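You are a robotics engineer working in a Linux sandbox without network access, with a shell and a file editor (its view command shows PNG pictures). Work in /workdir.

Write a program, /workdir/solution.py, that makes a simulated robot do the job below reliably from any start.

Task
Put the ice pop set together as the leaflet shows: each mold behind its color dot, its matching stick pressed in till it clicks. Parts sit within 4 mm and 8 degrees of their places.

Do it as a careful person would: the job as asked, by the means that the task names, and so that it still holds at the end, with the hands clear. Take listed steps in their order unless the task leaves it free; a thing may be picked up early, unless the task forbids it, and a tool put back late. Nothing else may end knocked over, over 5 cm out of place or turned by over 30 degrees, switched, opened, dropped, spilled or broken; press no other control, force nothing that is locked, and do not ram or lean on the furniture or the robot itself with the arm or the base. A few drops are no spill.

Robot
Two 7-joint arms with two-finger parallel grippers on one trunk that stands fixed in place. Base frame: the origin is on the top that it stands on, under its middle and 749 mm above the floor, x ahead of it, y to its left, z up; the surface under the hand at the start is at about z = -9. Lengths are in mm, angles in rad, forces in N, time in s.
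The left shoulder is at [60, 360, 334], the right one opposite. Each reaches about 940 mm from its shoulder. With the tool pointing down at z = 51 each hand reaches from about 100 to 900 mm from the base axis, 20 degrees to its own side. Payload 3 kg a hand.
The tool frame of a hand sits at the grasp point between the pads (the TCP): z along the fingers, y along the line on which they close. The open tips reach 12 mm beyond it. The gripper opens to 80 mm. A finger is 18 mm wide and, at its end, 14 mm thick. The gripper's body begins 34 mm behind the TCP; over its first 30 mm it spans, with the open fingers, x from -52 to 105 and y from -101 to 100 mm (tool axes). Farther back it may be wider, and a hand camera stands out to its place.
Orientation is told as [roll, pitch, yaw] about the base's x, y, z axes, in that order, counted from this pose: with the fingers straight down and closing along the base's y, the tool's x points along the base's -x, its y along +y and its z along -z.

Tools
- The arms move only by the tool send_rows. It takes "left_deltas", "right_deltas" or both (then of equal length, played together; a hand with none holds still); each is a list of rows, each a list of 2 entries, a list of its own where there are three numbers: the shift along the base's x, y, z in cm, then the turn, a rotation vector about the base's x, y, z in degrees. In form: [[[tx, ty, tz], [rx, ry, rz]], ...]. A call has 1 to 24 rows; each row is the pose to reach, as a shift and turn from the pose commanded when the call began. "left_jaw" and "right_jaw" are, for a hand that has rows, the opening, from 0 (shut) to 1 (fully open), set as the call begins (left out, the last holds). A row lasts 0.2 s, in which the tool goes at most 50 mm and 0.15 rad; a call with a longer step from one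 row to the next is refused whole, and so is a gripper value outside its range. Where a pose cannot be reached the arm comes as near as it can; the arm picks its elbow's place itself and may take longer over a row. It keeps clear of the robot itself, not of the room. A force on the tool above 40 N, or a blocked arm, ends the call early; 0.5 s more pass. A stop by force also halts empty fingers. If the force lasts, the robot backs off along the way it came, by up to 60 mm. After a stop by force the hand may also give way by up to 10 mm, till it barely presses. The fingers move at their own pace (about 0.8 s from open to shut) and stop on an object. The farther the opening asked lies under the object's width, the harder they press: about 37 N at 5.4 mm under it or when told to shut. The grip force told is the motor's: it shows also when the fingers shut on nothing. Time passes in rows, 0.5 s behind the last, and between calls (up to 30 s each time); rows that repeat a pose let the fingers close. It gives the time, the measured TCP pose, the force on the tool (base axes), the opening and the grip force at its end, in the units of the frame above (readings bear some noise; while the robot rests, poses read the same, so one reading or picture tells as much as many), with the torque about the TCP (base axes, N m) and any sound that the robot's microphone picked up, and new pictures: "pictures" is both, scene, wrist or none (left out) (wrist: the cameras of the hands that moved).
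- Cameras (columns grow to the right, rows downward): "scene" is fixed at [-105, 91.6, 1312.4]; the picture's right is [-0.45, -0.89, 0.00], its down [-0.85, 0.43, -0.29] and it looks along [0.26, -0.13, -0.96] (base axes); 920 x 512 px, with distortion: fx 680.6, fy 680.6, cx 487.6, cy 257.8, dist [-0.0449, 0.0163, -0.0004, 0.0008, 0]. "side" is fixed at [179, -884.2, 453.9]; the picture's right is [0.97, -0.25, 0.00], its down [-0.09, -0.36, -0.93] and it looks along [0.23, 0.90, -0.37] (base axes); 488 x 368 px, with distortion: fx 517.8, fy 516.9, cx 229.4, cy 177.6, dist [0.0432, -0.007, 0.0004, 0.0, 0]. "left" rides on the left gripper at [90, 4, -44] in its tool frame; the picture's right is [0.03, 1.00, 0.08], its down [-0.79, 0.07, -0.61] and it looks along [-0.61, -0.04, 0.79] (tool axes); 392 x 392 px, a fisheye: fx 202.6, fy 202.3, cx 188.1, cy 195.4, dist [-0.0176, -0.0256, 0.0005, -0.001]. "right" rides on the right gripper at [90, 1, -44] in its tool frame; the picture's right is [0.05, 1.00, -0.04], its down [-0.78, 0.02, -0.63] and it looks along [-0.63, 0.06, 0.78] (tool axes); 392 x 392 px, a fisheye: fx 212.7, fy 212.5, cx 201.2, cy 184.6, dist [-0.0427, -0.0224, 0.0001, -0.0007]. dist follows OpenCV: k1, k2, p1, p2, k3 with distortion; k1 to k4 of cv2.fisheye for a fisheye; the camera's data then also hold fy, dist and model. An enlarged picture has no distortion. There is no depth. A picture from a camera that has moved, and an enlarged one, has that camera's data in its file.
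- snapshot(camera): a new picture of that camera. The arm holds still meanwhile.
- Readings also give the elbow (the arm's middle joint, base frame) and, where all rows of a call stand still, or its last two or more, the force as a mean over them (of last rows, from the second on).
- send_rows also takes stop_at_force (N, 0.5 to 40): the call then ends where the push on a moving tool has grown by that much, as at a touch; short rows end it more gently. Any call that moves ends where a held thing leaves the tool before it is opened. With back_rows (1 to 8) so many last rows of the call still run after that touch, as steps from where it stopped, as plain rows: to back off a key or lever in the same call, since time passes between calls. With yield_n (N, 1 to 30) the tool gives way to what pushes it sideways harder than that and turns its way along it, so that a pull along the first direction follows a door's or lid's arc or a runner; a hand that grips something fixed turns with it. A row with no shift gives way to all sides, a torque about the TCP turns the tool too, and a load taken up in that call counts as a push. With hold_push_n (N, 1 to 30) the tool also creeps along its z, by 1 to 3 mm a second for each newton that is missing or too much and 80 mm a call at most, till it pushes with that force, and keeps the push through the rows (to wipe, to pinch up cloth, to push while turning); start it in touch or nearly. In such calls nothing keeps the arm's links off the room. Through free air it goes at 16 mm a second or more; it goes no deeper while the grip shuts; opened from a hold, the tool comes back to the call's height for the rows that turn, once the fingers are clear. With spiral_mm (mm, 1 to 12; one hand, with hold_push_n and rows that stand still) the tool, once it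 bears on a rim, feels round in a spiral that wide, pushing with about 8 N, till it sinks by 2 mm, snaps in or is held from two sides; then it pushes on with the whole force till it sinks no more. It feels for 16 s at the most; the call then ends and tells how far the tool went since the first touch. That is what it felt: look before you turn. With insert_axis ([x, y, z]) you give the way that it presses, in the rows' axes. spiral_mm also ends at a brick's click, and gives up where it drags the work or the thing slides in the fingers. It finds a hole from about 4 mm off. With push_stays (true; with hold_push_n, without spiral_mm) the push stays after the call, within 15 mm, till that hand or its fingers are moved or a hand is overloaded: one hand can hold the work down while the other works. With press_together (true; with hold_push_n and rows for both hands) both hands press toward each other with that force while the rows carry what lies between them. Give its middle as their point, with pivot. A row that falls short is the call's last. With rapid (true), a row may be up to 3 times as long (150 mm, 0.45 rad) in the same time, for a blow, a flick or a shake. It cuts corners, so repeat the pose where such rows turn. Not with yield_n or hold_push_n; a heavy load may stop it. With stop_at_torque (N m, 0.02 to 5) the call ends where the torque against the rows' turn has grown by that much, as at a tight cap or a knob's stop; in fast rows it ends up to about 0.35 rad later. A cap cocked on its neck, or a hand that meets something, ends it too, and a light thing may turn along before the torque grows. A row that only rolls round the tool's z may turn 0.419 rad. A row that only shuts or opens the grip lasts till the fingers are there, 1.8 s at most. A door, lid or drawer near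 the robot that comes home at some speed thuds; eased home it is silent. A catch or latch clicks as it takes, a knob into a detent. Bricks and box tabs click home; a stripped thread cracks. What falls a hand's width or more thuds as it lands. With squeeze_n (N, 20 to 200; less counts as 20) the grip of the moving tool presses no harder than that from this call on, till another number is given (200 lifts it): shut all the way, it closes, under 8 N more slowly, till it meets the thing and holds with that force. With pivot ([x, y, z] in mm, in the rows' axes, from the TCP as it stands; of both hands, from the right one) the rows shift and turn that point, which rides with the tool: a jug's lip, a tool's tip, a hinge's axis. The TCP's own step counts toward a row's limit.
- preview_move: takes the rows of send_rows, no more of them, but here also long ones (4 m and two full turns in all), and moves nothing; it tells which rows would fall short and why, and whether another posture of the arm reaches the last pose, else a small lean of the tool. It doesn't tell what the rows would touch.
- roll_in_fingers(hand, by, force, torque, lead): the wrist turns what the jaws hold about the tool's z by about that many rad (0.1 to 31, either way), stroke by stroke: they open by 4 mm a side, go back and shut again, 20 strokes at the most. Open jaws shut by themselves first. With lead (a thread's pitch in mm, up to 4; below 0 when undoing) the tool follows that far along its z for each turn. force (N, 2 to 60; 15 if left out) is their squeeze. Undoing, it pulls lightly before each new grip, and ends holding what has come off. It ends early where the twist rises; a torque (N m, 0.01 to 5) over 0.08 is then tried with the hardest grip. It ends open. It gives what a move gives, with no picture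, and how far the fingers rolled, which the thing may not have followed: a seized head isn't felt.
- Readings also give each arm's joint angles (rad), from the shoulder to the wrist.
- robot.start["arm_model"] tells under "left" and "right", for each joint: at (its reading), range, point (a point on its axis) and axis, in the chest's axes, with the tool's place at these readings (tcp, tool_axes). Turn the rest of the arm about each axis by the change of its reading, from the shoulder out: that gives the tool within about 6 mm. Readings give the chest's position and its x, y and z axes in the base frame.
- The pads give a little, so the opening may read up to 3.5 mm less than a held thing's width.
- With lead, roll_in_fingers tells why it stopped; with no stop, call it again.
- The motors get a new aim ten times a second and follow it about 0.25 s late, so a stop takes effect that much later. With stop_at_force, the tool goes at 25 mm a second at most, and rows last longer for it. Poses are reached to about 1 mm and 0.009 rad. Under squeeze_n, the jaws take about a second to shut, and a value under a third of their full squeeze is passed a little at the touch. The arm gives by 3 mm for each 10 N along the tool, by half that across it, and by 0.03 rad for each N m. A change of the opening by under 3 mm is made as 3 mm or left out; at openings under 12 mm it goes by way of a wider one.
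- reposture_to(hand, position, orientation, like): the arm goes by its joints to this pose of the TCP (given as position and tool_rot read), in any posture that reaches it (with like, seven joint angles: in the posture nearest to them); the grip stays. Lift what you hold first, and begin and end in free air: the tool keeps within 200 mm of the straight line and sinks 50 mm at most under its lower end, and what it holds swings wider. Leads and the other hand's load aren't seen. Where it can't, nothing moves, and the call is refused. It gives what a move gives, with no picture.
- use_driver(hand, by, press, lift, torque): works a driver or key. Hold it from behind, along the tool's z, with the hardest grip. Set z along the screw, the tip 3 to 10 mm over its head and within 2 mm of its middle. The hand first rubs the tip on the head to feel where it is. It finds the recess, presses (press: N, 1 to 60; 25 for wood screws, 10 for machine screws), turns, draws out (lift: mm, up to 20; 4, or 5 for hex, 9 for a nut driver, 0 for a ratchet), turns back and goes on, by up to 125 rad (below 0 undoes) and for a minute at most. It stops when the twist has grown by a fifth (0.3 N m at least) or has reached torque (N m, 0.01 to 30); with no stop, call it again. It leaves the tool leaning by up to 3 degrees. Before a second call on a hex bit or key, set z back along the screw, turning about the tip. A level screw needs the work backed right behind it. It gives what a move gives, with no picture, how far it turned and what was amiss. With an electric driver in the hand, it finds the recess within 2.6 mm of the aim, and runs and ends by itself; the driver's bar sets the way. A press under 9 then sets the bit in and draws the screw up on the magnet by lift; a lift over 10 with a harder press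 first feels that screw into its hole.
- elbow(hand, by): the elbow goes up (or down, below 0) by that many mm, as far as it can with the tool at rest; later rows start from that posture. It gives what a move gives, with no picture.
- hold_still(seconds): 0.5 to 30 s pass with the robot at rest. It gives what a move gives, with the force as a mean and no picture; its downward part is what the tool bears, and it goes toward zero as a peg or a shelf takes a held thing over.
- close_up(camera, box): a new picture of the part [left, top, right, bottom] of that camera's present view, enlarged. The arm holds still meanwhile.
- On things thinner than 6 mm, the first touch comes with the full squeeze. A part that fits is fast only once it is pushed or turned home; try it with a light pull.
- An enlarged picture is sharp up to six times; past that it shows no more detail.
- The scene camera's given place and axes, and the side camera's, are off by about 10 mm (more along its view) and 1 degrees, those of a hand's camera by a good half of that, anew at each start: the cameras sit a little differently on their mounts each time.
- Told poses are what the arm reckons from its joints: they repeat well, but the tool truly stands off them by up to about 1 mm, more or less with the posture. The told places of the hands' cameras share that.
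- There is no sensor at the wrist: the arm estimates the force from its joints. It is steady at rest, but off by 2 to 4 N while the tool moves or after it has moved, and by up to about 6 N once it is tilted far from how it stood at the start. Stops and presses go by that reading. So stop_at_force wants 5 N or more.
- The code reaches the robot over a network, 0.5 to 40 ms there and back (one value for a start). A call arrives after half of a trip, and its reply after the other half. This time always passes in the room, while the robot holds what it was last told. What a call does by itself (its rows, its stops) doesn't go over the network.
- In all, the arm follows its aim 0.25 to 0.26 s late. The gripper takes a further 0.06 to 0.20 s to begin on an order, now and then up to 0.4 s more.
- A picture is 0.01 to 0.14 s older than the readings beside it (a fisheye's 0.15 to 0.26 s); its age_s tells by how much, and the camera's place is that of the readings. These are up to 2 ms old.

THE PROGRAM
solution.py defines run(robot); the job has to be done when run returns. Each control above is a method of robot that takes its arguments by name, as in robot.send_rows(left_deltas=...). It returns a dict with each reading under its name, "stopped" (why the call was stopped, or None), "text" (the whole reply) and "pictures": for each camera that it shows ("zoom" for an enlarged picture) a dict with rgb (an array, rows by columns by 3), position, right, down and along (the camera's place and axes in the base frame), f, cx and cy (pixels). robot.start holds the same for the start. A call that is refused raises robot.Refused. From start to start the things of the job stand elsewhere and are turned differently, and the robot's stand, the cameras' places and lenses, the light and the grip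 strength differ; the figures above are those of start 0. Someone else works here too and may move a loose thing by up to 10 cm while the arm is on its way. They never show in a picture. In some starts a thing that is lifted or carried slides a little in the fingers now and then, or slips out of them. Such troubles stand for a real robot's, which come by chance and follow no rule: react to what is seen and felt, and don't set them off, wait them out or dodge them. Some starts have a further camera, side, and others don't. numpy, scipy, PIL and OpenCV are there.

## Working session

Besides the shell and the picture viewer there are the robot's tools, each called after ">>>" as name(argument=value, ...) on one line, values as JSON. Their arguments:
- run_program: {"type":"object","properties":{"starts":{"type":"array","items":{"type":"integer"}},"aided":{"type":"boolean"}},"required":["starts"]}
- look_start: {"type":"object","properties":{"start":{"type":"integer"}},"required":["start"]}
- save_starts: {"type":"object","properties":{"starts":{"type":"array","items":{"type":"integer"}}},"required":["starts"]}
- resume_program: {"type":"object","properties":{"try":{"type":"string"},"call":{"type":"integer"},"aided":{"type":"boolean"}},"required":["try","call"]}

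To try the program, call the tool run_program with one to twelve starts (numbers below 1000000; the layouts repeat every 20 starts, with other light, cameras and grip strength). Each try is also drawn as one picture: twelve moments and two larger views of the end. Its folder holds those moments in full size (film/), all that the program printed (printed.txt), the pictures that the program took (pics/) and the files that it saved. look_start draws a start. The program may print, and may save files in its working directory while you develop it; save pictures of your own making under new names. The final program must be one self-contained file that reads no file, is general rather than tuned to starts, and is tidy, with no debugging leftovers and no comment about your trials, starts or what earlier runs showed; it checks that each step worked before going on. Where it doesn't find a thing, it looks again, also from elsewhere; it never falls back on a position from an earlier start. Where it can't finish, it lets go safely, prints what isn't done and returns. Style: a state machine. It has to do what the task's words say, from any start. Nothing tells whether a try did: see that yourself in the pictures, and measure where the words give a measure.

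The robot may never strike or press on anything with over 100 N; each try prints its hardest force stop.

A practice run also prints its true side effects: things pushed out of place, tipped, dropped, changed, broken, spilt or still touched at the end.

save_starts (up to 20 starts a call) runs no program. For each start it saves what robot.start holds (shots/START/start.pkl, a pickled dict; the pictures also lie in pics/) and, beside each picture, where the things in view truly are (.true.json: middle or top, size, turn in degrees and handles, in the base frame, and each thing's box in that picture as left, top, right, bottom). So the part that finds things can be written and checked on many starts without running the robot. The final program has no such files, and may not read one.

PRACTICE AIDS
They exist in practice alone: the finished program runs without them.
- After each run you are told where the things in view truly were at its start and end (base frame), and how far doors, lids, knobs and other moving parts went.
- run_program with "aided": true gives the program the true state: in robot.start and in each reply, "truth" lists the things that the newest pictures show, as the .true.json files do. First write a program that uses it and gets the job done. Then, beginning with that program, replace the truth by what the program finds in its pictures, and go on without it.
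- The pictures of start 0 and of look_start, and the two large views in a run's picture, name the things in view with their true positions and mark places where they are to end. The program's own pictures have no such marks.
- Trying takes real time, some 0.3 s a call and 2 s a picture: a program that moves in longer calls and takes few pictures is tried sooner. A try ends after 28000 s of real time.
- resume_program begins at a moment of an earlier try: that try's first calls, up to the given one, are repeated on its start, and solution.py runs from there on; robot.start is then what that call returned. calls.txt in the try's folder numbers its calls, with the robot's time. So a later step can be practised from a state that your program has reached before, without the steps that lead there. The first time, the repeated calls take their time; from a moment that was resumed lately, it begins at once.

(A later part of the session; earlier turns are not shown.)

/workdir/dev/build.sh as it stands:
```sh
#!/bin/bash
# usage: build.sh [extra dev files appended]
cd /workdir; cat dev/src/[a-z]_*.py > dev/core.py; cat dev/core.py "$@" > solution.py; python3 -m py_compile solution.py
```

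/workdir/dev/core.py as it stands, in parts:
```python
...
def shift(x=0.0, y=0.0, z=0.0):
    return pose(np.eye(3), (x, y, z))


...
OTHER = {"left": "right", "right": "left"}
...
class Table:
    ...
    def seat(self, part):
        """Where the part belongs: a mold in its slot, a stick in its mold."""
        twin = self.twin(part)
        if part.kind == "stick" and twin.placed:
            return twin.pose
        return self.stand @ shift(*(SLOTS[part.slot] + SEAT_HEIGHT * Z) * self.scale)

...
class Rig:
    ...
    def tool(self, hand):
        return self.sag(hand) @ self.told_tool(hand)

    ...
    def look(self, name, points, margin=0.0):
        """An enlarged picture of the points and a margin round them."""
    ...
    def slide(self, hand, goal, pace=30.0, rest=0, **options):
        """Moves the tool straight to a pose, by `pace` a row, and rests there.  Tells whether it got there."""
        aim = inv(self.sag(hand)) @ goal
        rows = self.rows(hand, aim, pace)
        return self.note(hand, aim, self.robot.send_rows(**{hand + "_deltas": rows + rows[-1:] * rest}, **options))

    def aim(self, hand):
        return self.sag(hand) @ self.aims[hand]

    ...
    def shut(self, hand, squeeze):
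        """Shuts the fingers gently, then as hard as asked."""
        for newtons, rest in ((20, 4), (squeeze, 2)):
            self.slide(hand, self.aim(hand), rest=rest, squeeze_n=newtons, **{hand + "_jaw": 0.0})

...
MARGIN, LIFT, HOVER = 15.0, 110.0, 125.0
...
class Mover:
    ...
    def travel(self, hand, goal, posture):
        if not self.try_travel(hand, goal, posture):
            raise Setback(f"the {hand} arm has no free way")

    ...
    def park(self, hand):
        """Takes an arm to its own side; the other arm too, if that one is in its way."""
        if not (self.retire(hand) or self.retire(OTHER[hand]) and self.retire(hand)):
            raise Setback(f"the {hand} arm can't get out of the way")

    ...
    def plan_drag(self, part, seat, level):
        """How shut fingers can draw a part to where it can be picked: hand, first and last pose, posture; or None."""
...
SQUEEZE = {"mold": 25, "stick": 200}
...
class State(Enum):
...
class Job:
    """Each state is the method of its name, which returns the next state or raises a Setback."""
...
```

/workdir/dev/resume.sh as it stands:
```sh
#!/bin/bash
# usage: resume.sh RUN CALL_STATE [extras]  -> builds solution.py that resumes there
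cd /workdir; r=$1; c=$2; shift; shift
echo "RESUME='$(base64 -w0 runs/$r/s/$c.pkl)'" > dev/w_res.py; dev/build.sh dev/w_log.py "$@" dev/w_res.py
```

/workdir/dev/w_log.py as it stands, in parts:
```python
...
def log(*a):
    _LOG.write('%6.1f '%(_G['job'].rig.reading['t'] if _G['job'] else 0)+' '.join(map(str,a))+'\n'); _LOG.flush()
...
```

View /workdir/dev/v.jpg

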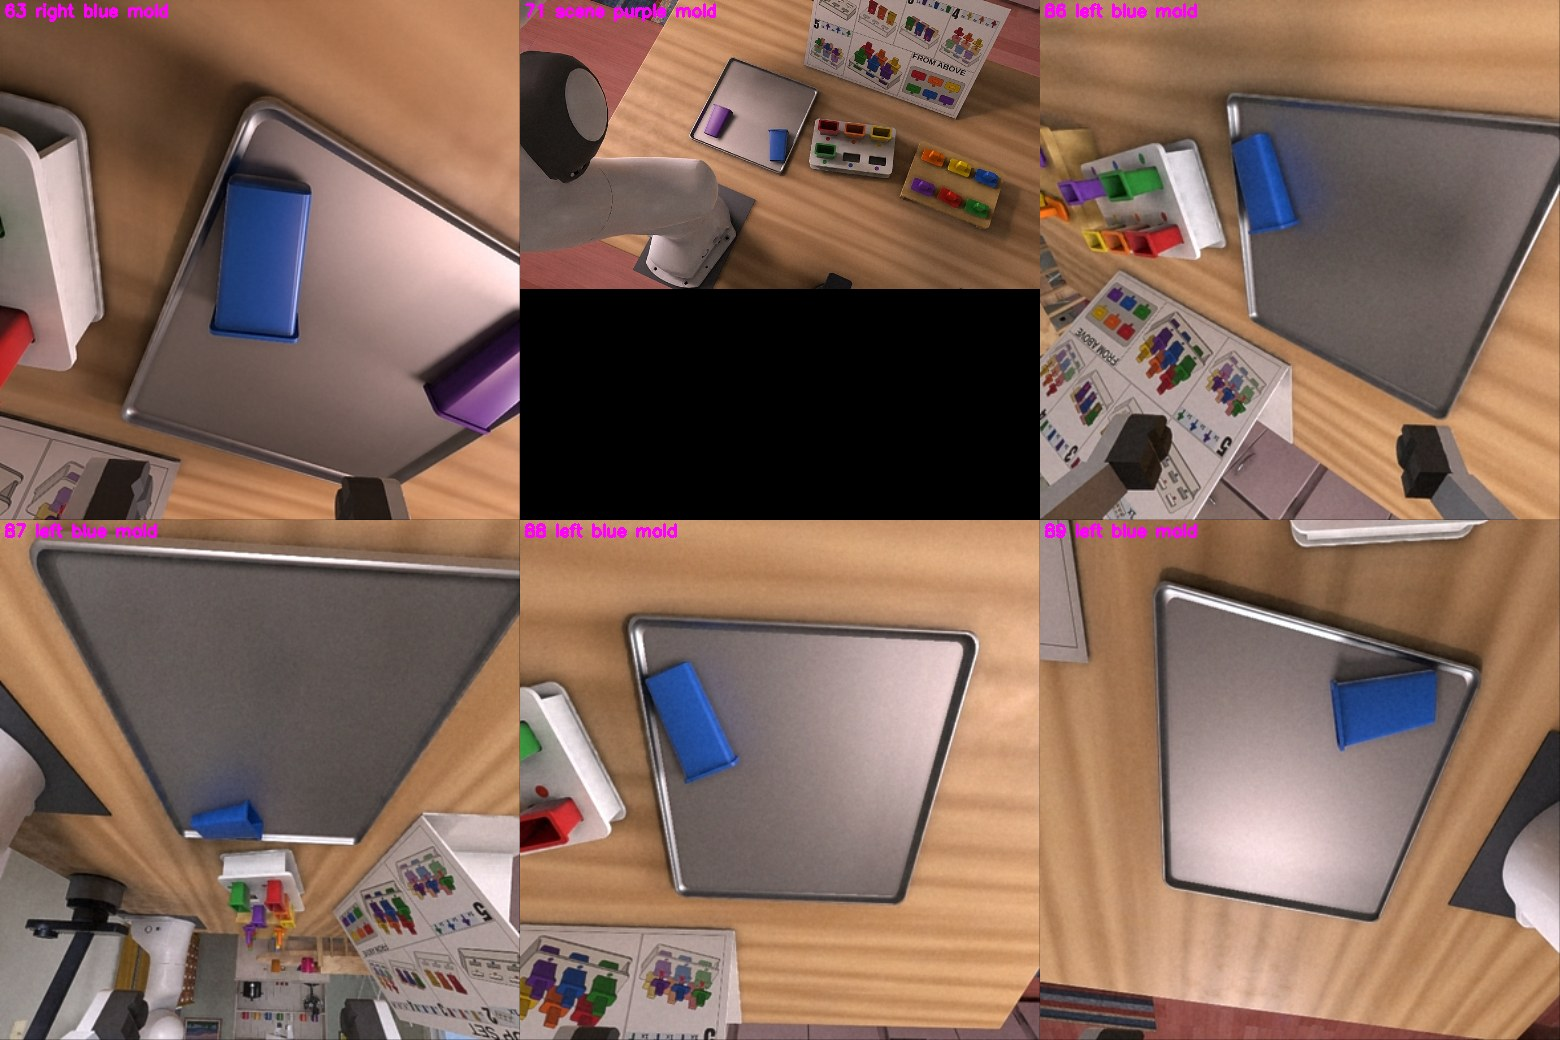

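```bash
cd /workdir; for r in 021_start58 022_start47 025_start81 025_start83 027_start88; do grep -h " drag .*(" -A4 runs/$r/log.txt | cut -c1-150; done; cat > dev/w_dragtest.py <<'E'

def _true(j,part):
    j.rig.look('scene',[np.array([350.,350,0])],200)
    t=_G['truth'].get(f'{part.color} ice pop {part.kind}')
    return t
def _mr(self):
    rig,mover,table,part=self.rig,self.mover,self.table,self.part
    hand,start,end,posture=mover.plan_drag(part,table.seat(part),table.level)
    mover.park(OTHER[hand]); rig.shut(hand,SQUEEZE['mold'])
    mover.travel(hand,shift(z=LIFT)@start,posture)
    def see():
        rig.look(hand,[rig.tool(hand)[:3,3]-40*Z],90); t=_G['truth'].get('blue ice pop mold'); log('TRUTH',t and (t['centre'],t['yaw'],t['tilt'])); return np.array(t['centre'],float)
    c0=see(); rng=np.random.default_rng(1); move=(end-start)[:3,3]; c=c0
    for i in range(30):
        s=shift(*(c-c0)[:2])@start
        rig.slide(hand,shift(z=25)@s,pace=20)
        rig.slide(hand,shift(z=-6)@s,pace=2,stop_at_force=6)
        rig.slide(hand,shift(z=-1.5)@rig.tool(hand))
        log('DRAG',move); rig.slide(hand,shift(*move)@rig.aim(hand),pace=8,stop_at_force=15)
        rig.slide(hand,shift(z=60)@rig.aim(hand),pace=20)
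        c=see(); goal=np.array([350,350,0])+rng.uniform(-40,40,3); move=(goal-c)*(1,1,0)
    return State.DONE
Job.make_room=_mr
E
dev/resume.sh 031_start105 331_MAKE_ROOM dev/w_dragtest.py
```

```text
 385.8   drag yellow mold ('right', array([295.7, -11.1,  42.4]), array([165.8,  63.9,  42.4]), [-0.17, -0.67, -0.72])
 398.4     send right [306.  -61.7 192.2] off [-0.5  0.1 -0.1] gap 0.0 F [-1.2  0.6  0.4]   
 399.5     send right [306.  -61.7 192.2] off [-0.5  0.1 -0.1] gap 0.0 F [-1.1  0.7  0.4]   
 403.5     send right [295.2  -9.9  61.7] off [-0.3  0.2 -0.7] gap 0.0 F [-1.2 -0.2  0.7]   
 406.8     send right [295.4  -9.7  41.9] off [-0.2  0.5  5.6] gap 0.0 F [-0.8  0.6  3.1] NOT REACHED stopped in row 14 (right hand): the force on the
1192.6   drag yellow stick ('left', array([280. , -63.8,  54.6]), array([ 165.1, -160.2,   54.6]), [0.0, 0.0, -1.0])
1221.6     send left [280.8 -63.7  62.4] off [ 0.6 -0.5 13.8] gap 0.0 F [ 0.3 -1.4  2.5] NOT REACHED stopped in row 8 (left hand): the force on the to
1228.1 == CHOOSE yellow stick call 811
1228.1 == SEARCH yellow stick call 811
1256.5   locate yellow stick [184, 185, 186, 187, 188] 0.95 0.95 [ 171. -154.   28.] ERR [ 0. -1. -0.] tilt 113/114
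 370.2   drag orange mold ('left', array([232.1, 257.7,  29.4]), array([255.1, 238.4,  29.4]), [0.0, 0.0, -1.0])
 383.4     send left [315.3 137.6 232.1] off [ 0.6 -0.3  0.2] gap 0.0 F [-0.1 -0.2  0.1]   
 384.5     send left [315.3 137.6 232.1] off [ 0.6 -0.3  0.2] gap 0.0 F [-0.1 -0.3  0.1]   
 386.6 REFUSED reposture_to it found no way there; nothing moved
 387.9 REFUSED reposture_to it found no way there; nothing moved
 431.8   drag red mold ('left', array([141.2,  19.4,  33.4]), array([ 44.8, 134.3,  33.4]), [-0.33, -0.09, -0.94])
 451.0     send left [272.2 121.4 232.6] off [ 0.2 -0.2 -0.4] gap 0.0 F [0.2 3.8 1.1]   
 452.1     send left [272.2 121.4 232.6] off [ 0.2 -0.2 -0.4] gap 0.0 F [0.3 3.7 1. ]   
 455.5     send left [141.4  19.1  58.3] off [-0.4 -0.4 -0.3] gap 0.0 F [1.1 2.  0.8]   
 459.3     send left [142.   19.1  33.5] off [ 0.1 -0.4  5.9] gap 0.0 F [0.  3.1 2. ] NOT REACHED stopped in row 16 (left hand): the force on the tool
 818.9   drag yellow stick ('left', array([ 245.6, -111.9,   36.7]), array([ 147.1, -129.2,   36.7]), [0.33, -0.09, -0.94])
 833.2     send left [399.2 150.4 272.1] off [ 0.2  0.  -0.1] gap 0.0 F [-0.5  0.   0.5]   
 834.4     send left [399.2 150.4 272.1] off [ 0.2  0.  -0.1] gap 0.0 F [-0.5  0.1  0.5]   
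 839.3     send left [ 244.8 -112.2   61.7] off [-0.6  0.2  0.5] gap 0.0 F [ 1.8 -0.5  2.4]   
 842.0     send left [ 245.4 -112.1   43.7] off [-0.1  0.2 13.6] gap 0.0 F [0.6 0.7 1.6] NOT REACHED stopped in row 11 (left hand): the force on the t
```

>>> resume_program(try="031_start105", call=331, aided=true)

```text
start 105: the program ran to its end; ended at 794 s after 186 calls; force stops 15, the hardest at 128 N; side effects: none; picture: runs/032_start105/film.png
truly, at the start (base frame, mm): ice pop stand middle [364.0, 92.0, 20.0], turned -74.0 degrees; red ice pop mold middle [301.0, 362.0, 12.0], turned 92.0 degrees; orange ice pop mold middle [410.0, 286.0, 12.0], turned 110.0 degrees; yellow ice pop mold middle [417.0, 381.0, 12.0], turned 102.0 degrees; green ice pop mold middle [419.0, 452.0, 12.0], turned -97.0 degrees; blue ice pop mold middle [303.0, 271.0, 12.0], turned 113.0 degrees; purple ice pop mold middle [299.0, 440.0, 12.0], turned 92.0 degrees; red ice pop stick middle [329.0, -159.0, 56.0], turned 83.0 degrees; orange ice pop stick middle [404.0, -94.0, 56.0], turned -89.0 degrees; yellow ice pop stick middle [405.0, -158.0, 56.0], turned -89.0 degrees; green ice pop stick middle [330.0, -224.0, 56.0], turned -89.0 degrees; blue ice pop stick middle [406.0, -222.0, 56.0], turned -89.0 degrees; purple ice pop stick middle [328.0, -95.0, 56.0], turned -89.0 degrees; leaflet middle [636.0, 94.0, 130.0], turned -88.0 degrees; mold tray middle [359.0, 364.0, 4.0], turned -88.0 degrees; bamboo drying board middle [367.0, -159.0, 28.0], turned -89.0 degrees
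truly, at the end (base frame, mm): ice pop stand middle [364.0, 92.0, 20.0], turned -74.0 degrees; red ice pop mold middle [376.0, 160.0, 42.0], turned 105.0 degrees; orange ice pop mold middle [392.0, 100.0, 42.0], turned 105.0 degrees; yellow ice pop mold middle [409.0, 40.0, 42.0], turned 105.0 degrees; green ice pop mold middle [320.0, 144.0, 42.0], turned 105.0 degrees; blue ice pop mold middle [353.0, 376.0, 12.0], turned 84.0 degrees; purple ice pop mold middle [352.0, 24.0, 42.0], turned 106.0 degrees; red ice pop stick middle [329.0, -159.0, 56.0], turned 83.0 degrees; orange ice pop stick middle [404.0, -94.0, 56.0], turned -89.0 degrees; yellow ice pop stick middle [405.0, -158.0, 56.0], turned -89.0 degrees; green ice pop stick middle [330.0, -224.0, 56.0], turned -89.0 degrees; blue ice pop stick middle [406.0, -222.0, 56.0], turned -89.0 degrees; purple ice pop stick middle [328.0, -95.0, 56.0], turned -89.0 degrees; mold tray middle [354.0, 399.0, 4.0], turned -91.0 degrees; leaflet middle [636.0, 94.0, 130.0], turned -88.0 degrees
0 setbacks; Not done: blue mold, yellow stick, orange stick, red stick, purple stick, blue stick, green stick.
```

```bash
cd /workdir; grep -v "changed by as much" runs/032_start105/log.txt | cut -c1-160 | head -90
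```

```text
 516.4   plan blue mold cost 8.4 right z -50 w 39 open 52 tilt 4 lift 110 [ 0.9  0.9  0.4  1.3 -0.5  1.   1.1]
 516.4   drag blue mold ('left', array([290.5, 266.2,  37.9]), array([340.5, 352.8,  37.9]), [-0.34, 0.0, -0.94])
 552.8 TRUTH ([300.0, 266.0, 12.0], 112.0, 86)
 558.6     send left [291.7 265.8  38.2] off [-0.4  0.2  1.2] gap 0.0 F [ 1.8 -3.4  4.8]   
 558.6 DRAG [50.  86.6  0. ]
 559.5     send left [293.8 265.8  39. ] off [-48.3 -86.4   2. ] gap 0.0 F [ 0.3 -2.4  3. ] NOT REACHED stopped in row 2 (left hand): the force on the tool pass
 560.6 TRUTH ([301.0, 268.0, 12.0], 111.0, 86)
 566.1     send left [292.3 268.4  39.1] off [-0.2 -0.3  1.6] gap 0.0 F [ 0.4 -2.8  2. ] NOT REACHED stopped in row 1 (left hand): the force on the tool passed 
 566.1 DRAG [ 49.9 118.   -0. ]
 571.7     send left [343.  386.3  40.1] off [ 0.7 -0.1  1. ] gap 0.0 F [-1.8 -5.4  3.4]   
 573.0 TRUTH ([340.0, 378.0, 12.0], 112.0, 86)
 578.1     send left [331.9 377.9  38.3] off [ 0.4 -0.2  0.5] gap 0.0 F [ 1.2 -1.5  6.6]   
 578.1 DRAG [ 45.9 -43.1  -0. ]
 578.9     send left [333.  376.9  38.8] off [-44.4  41.9   1. ] gap 0.0 F [ 0.9 -2.1  2.8] NOT REACHED stopped in row 1 (left hand): the force on the tool pass
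 580.2 TRUTH ([339.0, 379.0, 12.0], 112.0, 86)
 585.3     send left [330.  379.9  38.5] off [-0.1 -0.4  0.6] gap 0.0 F [ 1.6 -2.4  5.5]   
 585.3 DRAG [ 37.2 -36.3  -0. ]
 587.5 TRUTH ([332.0, 377.0, 12.0], 100.0, 86)
 592.4     send left [322.8 376.7  38.4] off [-0.2 -0.5  1. ] gap 0.0 F [ 1.6 -2.6  6.9]   
 592.4 DRAG [-19.8  -6.7  -0. ]
 595.0 TRUTH ([316.0, 372.0, 12.0], 101.0, 86)
 600.1     send left [306.5 371.6  38.2] off [0.2 0.2 0.7] gap 0.0 F [ 0.6 -1.1  8.2]   
 600.1 DRAG [20.4  1.1 -0. ]
 601.5     send left [325.9 372.1  38.4] off [-0.8 -0.4  0.9] gap 0.0 F [-3.5 -3.8  5.8]   
 602.6 TRUTH ([332.0, 375.0, 12.0], 99.0, 86)
 607.8     send left [323.6 375.2  38.3] off [-0.1  0.1  1.3] gap 0.0 F [ 1.3 -4.2  6.9]   
 607.8 DRAG [ 14.3 -54.3  -0. ]
 608.7     send left [324.6 372.3  39. ] off [-13.4  51.5   2. ] gap 0.0 F [ 0.2 -2.3  3.4] NOT REACHED stopped in row 2 (left hand): the force on the tool pass
 610.0 TRUTH ([332.0, 373.0, 12.0], 97.0, 86)
 615.1     send left [324.1 373.1  38.4] off [-0.  -0.2  1.1] gap 0.0 F [ 0.9 -2.   5.8]   
 615.1 DRAG [ -5.7 -42.    0. ]
 618.4 TRUTH ([324.0, 344.0, 12.0], 95.0, 86)
 623.5     send left [314.8 343.9  38.5] off [0.1 0.6 1. ] gap 0.0 F [ 0.3 -3.4  6.2]   
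 623.5 DRAG [8.4 4.8 0. ]
 624.4     send left [323.1 348.3  38.7] off [-0.   0.2  1.2] gap 0.0 F [-0.9 -3.7  7.1]   
 625.5 TRUTH ([328.0, 351.0, 12.0], 92.0, 86)
 630.6     send left [318.7 351.6  38.6] off [-0.4  0.4  1.1] gap 0.0 F [ 1.8 -4.   5.6]   
 630.6 DRAG [58.9 17.  -0. ]
 631.6     send left [321.7 352.6  39.3] off [-56.3 -15.6   1.7] gap 0.0 F [ 2.  -1.6  5.6] NOT REACHED stopped in row 2 (left hand): the force on the tool pass
 632.9 TRUTH ([322.0, 366.0, 12.0], 91.0, 86)
 637.8 DRAG [ 10.2 -43.1   0. ]
 640.1     send left [323.3 323.   38.8] off [1.  0.1 1.5] gap 0.0 F [0.1 0.2 9.6]   
 641.4 TRUTH ([328.0, 328.0, 12.0], 91.0, 86)
 646.5     send left [319.5 327.7  38.6] off [-0.4 -0.4  0.6] gap 0.0 F [ 1.1 -0.4  6.1]   
 646.5 DRAG [23.3 -8.7 -0. ]
 649.2 TRUTH ([337.0, 320.0, 12.0], 82.0, 86)
 654.3     send left [327.7 319.8  39.3] off [-0.5  0.2  1.8] gap 0.0 F [ 0.9 -3.4  0.9] NOT REACHED stopped in row 1 (left hand): the force on the tool passed 
 654.3 DRAG [35.1 39.   0. ]
 656.9     send left [364.  358.7  39.9] off [ 1.2 -0.1  0.6] gap 0.0 F [-0.3 -4.2  4.4]   
 658.0 TRUTH ([359.0, 347.0, 12.0], 84.0, 86)
 663.3 DRAG [-45.8   5.3  -0. ]
 666.7 TRUTH ([329.0, 350.0, 12.0], 83.0, 86)
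 672.0     send left [319.4 350.1  38.6] off [-0.9 -0.  -4.4] gap 0.0 F [0.5 0.  7.9]   
 672.0 DRAG [-14.   11.3   0. ]
 673.2     send left [305.9 360.5  38.4] off [-0.4 -0.9 -4.6] gap 0.0 F [ 2.4 -4.7  5.6]   
 674.4 TRUTH ([314.0, 358.0, 12.0], 83.0, 86)
 679.2     send left [303.5 358.   38. ] off [ 0.1 -0.1  1.1] gap 0.0 F [0.1 0.5 6.3]   
 679.2 DRAG [ 43.4 -27.2   0. ]
 679.9     send left [304.3 358.   38.5] off [-42.5  27.1   1.6] gap 0.0 F [ 1.3 -3.7  3.2] NOT REACHED stopped in row 1 (left hand): the force on the tool pass
 681.2 TRUTH ([314.0, 358.0, 12.0], 83.0, 86)
 686.4     send left [304.7 357.4  38.2] off [-0.3 -0.2  0.6] gap 0.0 F [-0.6 -2.3  7.1]   
 686.4 DRAG [36.8 -7.1  0. ]
 687.7     send left [316.6 355.4  39.1] off [-25.2   4.9   1.5] gap 0.0 F [ 0.8 -3.   3.1] NOT REACHED stopped in row 3 (left hand): the force on the tool pass
 688.8 TRUTH ([320.0, 354.0, 12.0], 86.0, 86)
 694.0     send left [311.8 354.4  39.1] off [-0.  -0.   1.2] gap 0.0 F [ 1.4 -5.   7. ]   
 694.0 DRAG [ 1.8 21.6  0. ]
 695.4     send left [312.9 375.   39. ] off [-0.7 -1.   1.1] gap 0.0 F [ 0.8 -6.4  9.1]   
 696.6 TRUTH ([313.0, 373.0, 12.0], 87.0, 86)
 701.7     send left [303.2 372.8  38.3] off [ 0.3 -0.   1. ] gap 0.0 F [-0.6 -1.2  6.8]   
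 701.7 DRAG [ 60.  -47.7   0. ]
 702.6     send left [305.2 371.6  38.6] off [-57.7  46.5   1.3] gap 0.0 F [-0.2 -2.7  0.9] NOT REACHED stopped in row 2 (left hand): the force on the tool pass
 703.7 TRUTH ([314.0, 372.0, 12.0], 88.0, 86)
 708.8     send left [305.5 371.5  38.3] off [-0.4 -0.3  1.1] gap 0.0 F [ 2.  -4.6  4.7]   
 708.8 DRAG [ 11.3 -55.5   0. ]
 711.4 TRUTH ([313.0, 358.0, 12.0], 88.0, 86)
 716.4     send left [304.1 357.9  38.2] off [0.3 0.2 0.9] gap 0.0 F [-0.7 -0.4  7.1]   
 716.4 DRAG [65.9 22.1 -0. ]
 717.4     send left [310.8 360.6  39.2] off [-58.9 -19.2   1.8] gap 0.0 F [-1.4 -3.4  5.1] NOT REACHED stopped in row 2 (left hand): the force on the tool pass
 718.7 TRUTH ([312.0, 355.0, 12.0], 89.0, 86)
 723.8     send left [303.2 354.5  38.4] off [-0.3  0.2  1.1] gap 0.0 F [ 2.  -3.3  5.9]   
 723.8 DRAG [ 19.9 -44.4  -0. ]
 726.2     send left [322.7 310.3  38.4] off [-0.7  0.4  1.1] gap 0.0 F [-0.8  1.4  7.1]   
 727.6 TRUTH ([333.0, 315.0, 12.0], 88.0, 86)
 732.6     send left [323.1 314.6  38.7] off [-0.3 -0.3  1.2] gap 0.0 F [ 0.1 -3.1  6.3]   
 732.6 DRAG [34.6 61.8 -0. ]
 735.9     send left [357.4 376.3  38.9] off [-0.6 -0.4  1.4] gap 0.0 F [-1.2 -5.7  5.7]   
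 737.0 TRUTH ([360.0, 368.0, 12.0], 87.0, 86)
 742.1     send left [350.7 368.3  38.9] off [-0.5 -0.1  1.6] gap 0.0 F [ 0.5 -1.5  2.9] NOT REACHED stopped in row 1 (left hand): the force on the tool passed 
 742.1 DRAG [-32.8  -6.9   0. ]
 745.3 TRUTH ([358.0, 368.0, 12.0], 87.0, 86)
```

```bash
cd /workdir; grep -o "row [0-9]* (left hand): the force on the tool passed its limit at [0-9]* N" runs/032_start105/log.txt | uniq | awk '{printf "%s:%s ",$2,$(NF-1)}'; echo; grep -c "passed its limit" runs/*/log.txt | grep -v ":0"; for f in $(grep -l "passed its limit" runs/02*/log.txt runs/01[5-9]*/log.txt); do echo $f; grep "==\|passed its limit" $f | grep -B1 "passed its" | cut -c1-200; done; ls runs/*/s/*MAKE_ROOM*; sed -n '/^def box(/,$p' dev/src/a_geometry.py
```

```text
2:106 1:47 1:50 2:102 2:70 1:40 3:44 2:111 2:63 1:44 15:128 2:43 1:40 2:73 
runs/011_start1/log.txt:2
runs/011_start2/log.txt:1
runs/011_start6/log.txt:1
runs/017_start22/log.txt:1
runs/022_start42/log.txt:4
runs/022_start49/log.txt:2
runs/023_start69/log.txt:1
runs/031_start105/log.txt:1
runs/032_start105/log.txt:15
runs/022_start42/log.txt
 976.7 == MAKE_ROOM yellow stick call 699
 998.6     send right [ 416.1 -400.8   36.4] off [-48.7  -0.3   1.4] gap 0.0 F [-0.5  0.9  1.3] NOT REACHED stopped in row 3 (right hand): the force on the tool passed its limit at 40 N (the readings 
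--
1019.5 == MAKE_ROOM yellow stick call 725
1041.2     send right [ 410.6 -401.9   36.3] off [-53.7   9.1   1.3] gap 0.0 F [-1.3 -0.2  1.4] NOT REACHED stopped in row 3 (right hand): the force on the tool passed its limit at 59 N (the readings 
--
1061.9 == MAKE_ROOM yellow stick call 749
1083.5     send right [ 411.4 -402.2   36.3] off [-53.1   9.2   1.4] gap 0.0 F [-0.3  0.2  1.5] NOT REACHED stopped in row 3 (right hand): the force on the tool passed its limit at 42 N (the readings 
--
1104.1 == MAKE_ROOM yellow stick call 773
1125.8     send right [ 412.3 -401.7   36.5] off [-52.4   9.4   1.7] gap 0.0 F [-0.2 -0.3  1.4] NOT REACHED stopped in row 3 (right hand): the force on the tool passed its limit at 42 N (the readings 
runs/022_start49/log.txt
2210.7 == PRESS green stick call 1396
2219.5     send left [278.8  67.  116. ] off [ 1.9 -0.  12. ] gap 12.2 F [0.1 3.  3.3] NOT REACHED stopped in row 2 (left hand): the force on the tool passed its limit at 40 N (the readings are from a
--
3153.6 == MAKE_ROOM green mold call 2100
3196.6     send right [256.1  62.3 138.2] off [-0.   4.4 16.6] gap 0.0 F [-1.2  3.9  3.1] NOT REACHED stopped in row 5 (right hand): the force on the tool passed its limit at 41 N (the readings are fr
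runs/023_start69/log.txt
1177.4 == PICK green stick call 802
1185.8     send right [ 206.4 -382.7   85.6] off [-0.6  0.   1. ] gap 22.7 F [ 1.  -1.3  0.4] NOT REACHED stopped in row 1 (right hand): the force on the tool passed its limit at 40 N (the readings ar
runs/017_start22/log.txt
 680.5 == PICK purple stick call 493
 688.0     send right [ 316.4 -221.7   79.4] off [-0.3  0.1  0.2] gap 13.8 F [-2.2  1.1  0.9] NOT REACHED stopped in row 1 (right hand): the force on the tool passed its limit at 40 N (the readings ar
runs/021_start44/s/1154_MAKE_ROOM.pkl
runs/021_start44/s/694_MAKE_ROOM.pkl
runs/021_start44/s/726_MAKE_ROOM.pkl
runs/021_start44/s/758_MAKE_ROOM.pkl
runs/021_start44/s/790_MAKE_ROOM.pkl
runs/021_start44/s/822_MAKE_ROOM.pkl
runs/021_start44/s/854_MAKE_ROOM.pkl
runs/021_start44/s/886_MAKE_ROOM.pkl
runs/021_start44/s/918_MAKE_ROOM.pkl
runs/021_start44/s/950_MAKE_ROOM.pkl
runs/021_start51/s/897_MAKE_ROOM.pkl
runs/021_start58/s/270_MAKE_ROOM.pkl
runs/022_start42/s/699_MAKE_ROOM.pkl
runs/022_start42/s/725_MAKE_ROOM.pkl
runs/022_start42/s/749_MAKE_ROOM.pkl
runs/022_start42/s/773_MAKE_ROOM.pkl
runs/022_start42/s/797_MAKE_ROOM.pkl
runs/022_start42/s/892_MAKE_ROOM.pkl
runs/022_start43/s/1130_MAKE_ROOM.pkl
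runs/022_start43/s/1138_MAKE_ROOM.pkl
runs/022_start43/s/417_MAKE_ROOM.pkl
runs/022_start43/s/446_MAKE_ROOM.pkl
runs/022_start43/s/522_MAKE_ROOM.pkl
runs/022_start43/s/561_MAKE_ROOM.pkl
runs/022_start47/s/799_MAKE_ROOM.pkl
runs/022_start49/s/1033_MAKE_ROOM.pkl
runs/022_start49/s/1086_MAKE_ROOM.pkl
runs/022_start49/s/2100_MAKE_ROOM.pkl
runs/022_start51/s/702_MAKE_ROOM.pkl
runs/022_start51/s/742_MAKE_ROOM.pkl
runs/022_start51/s/780_MAKE_ROOM.pkl
runs/025_start81/s/252_MAKE_ROOM.pkl
runs/025_start83/s/282_MAKE_ROOM.pkl
runs/027_start88/s/570_MAKE_ROOM.pkl
runs/027_start95/s/571_MAKE_ROOM.pkl
runs/027_start95/s/577_MAKE_ROOM.pkl
runs/027_start95/s/633_MAKE_ROOM.pkl
runs/027_start95/s/642_MAKE_ROOM.pkl
runs/031_start105/s/331_MAKE_ROOM.pkl
def box(x, y, z, pad=0.0):
    """A box from its ranges: a pose whose last row holds the half sizes and a rounded padding."""
    ranges = np.array([r if np.ndim(r) else (-r, r) for r in (x, y, z)], float)
    out = shift(*ranges.mean(1))
    out[3] = *(abs(ranges[:, 1] - ranges[:, 0]) / 2), pad
    return out


def capsule(start, end, radius):
    along = np.subtract(end, start)
    out = facing(along, np.eye(3)[np.argmin(abs(along))], np.add(start, end) / 2)
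    out[3] = 0, 0, norm(along) / 2, radius
    return out


def put(frame, boxes):
    """Boxes carried by a pose."""
    bare = np.array(boxes, float)
    bare[..., 3, :] = 0, 0, 0, 1
    out = frame @ bare
    out[..., 3, :] = np.asarray(boxes)[..., 3, :]
    return out


def joined(groups):
    return np.concatenate([np.zeros((0, 4, 4)), *groups])


def padded(boxes, pad):
    return boxes + np.diag([0, 0, 0, pad])


def scaled(boxes, scale):
    out = np.array(boxes)
    out[..., :3, 3] *= scale
    out[..., 3, :] *= scale
    return out


def corners(boxes):
    signs = grid((-1, 1), (-1, 1), (-1, 1))
    return np.concatenate([carry(b, signs * b[3, :3]) for b in boxes])


def clearance(groups, obstacles, enough=30.0):
    """For each group of boxes, the least gap to the obstacles, by separating axes."""
    boxes = groups.reshape(-1, 4, 4)
    beyond = sum(np.maximum(abs(boxes[:, :3, 3] @ axis.T - (obstacles[:, :3, 3] * axis).sum(1)) - half, 0) ** 2
                 for axis, half in zip(obstacles[:, :3, :3].transpose(2, 0, 1), obstacles[:, 3, :3].T))
    radii = norm(boxes[:, 3, :3], axis=1) + boxes[:, 3, 3]
    i, j = np.nonzero(beyond < (radii[:, None] + obstacles[:, 3, 3] + enough) ** 2)
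    a, b = boxes[i], obstacles[j]
    link = (b[:, :3, 3] - a[:, :3, 3])[:, None]
    edges_a, edges_b = a[:, :3, :3].swapaxes(1, 2), b[:, :3, :3].swapaxes(1, 2)
    edges = np.concatenate([edges_a, edges_b], 1)
    crossed = np.cross(edges_a[:, :, None], edges_b[:, None]).reshape(-1, 9, 3)
    sideways = link - edges * (edges * link).sum(2, keepdims=True)
    axes = unit(np.concatenate([edges, crossed, sideways, link], 1) + 1e-6)
    gaps = abs((axes * link).sum(2))
    for one in (a, b):
        gaps -= (abs(axes @ one[:, :3, :3]) * one[:, None, 3, :3]).sum(2) + one[:, None, 3, 3]
    out = np.full(len(boxes), float(enough))
    np.minimum.at(out, i, gaps.max(1))
    return out.reshape(groups.shape[:-2]).min(-1)


def hidden(eye, points, boxes):
    """Which points lie in or behind one of the boxes, as seen from the eye."""
    start = np.einsum("bi,bij->bj", eye - boxes[:, :3, 3], boxes[:, :3, :3])
    ray = np.einsum("ni,bij->nbj", points - eye, boxes[:, :3, :3]) + 1e-9
    half = boxes[:, 3, :3] + boxes[:, 3, 3:] + 1
    one, other = (-half - start) / ray, (half - start) / ray
    enter, leave = np.minimum(one, other).max(2), np.maximum(one, other).min(2)
    return ((enter < leave) & (enter < 1) & (enter > 0)).any(1)
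```

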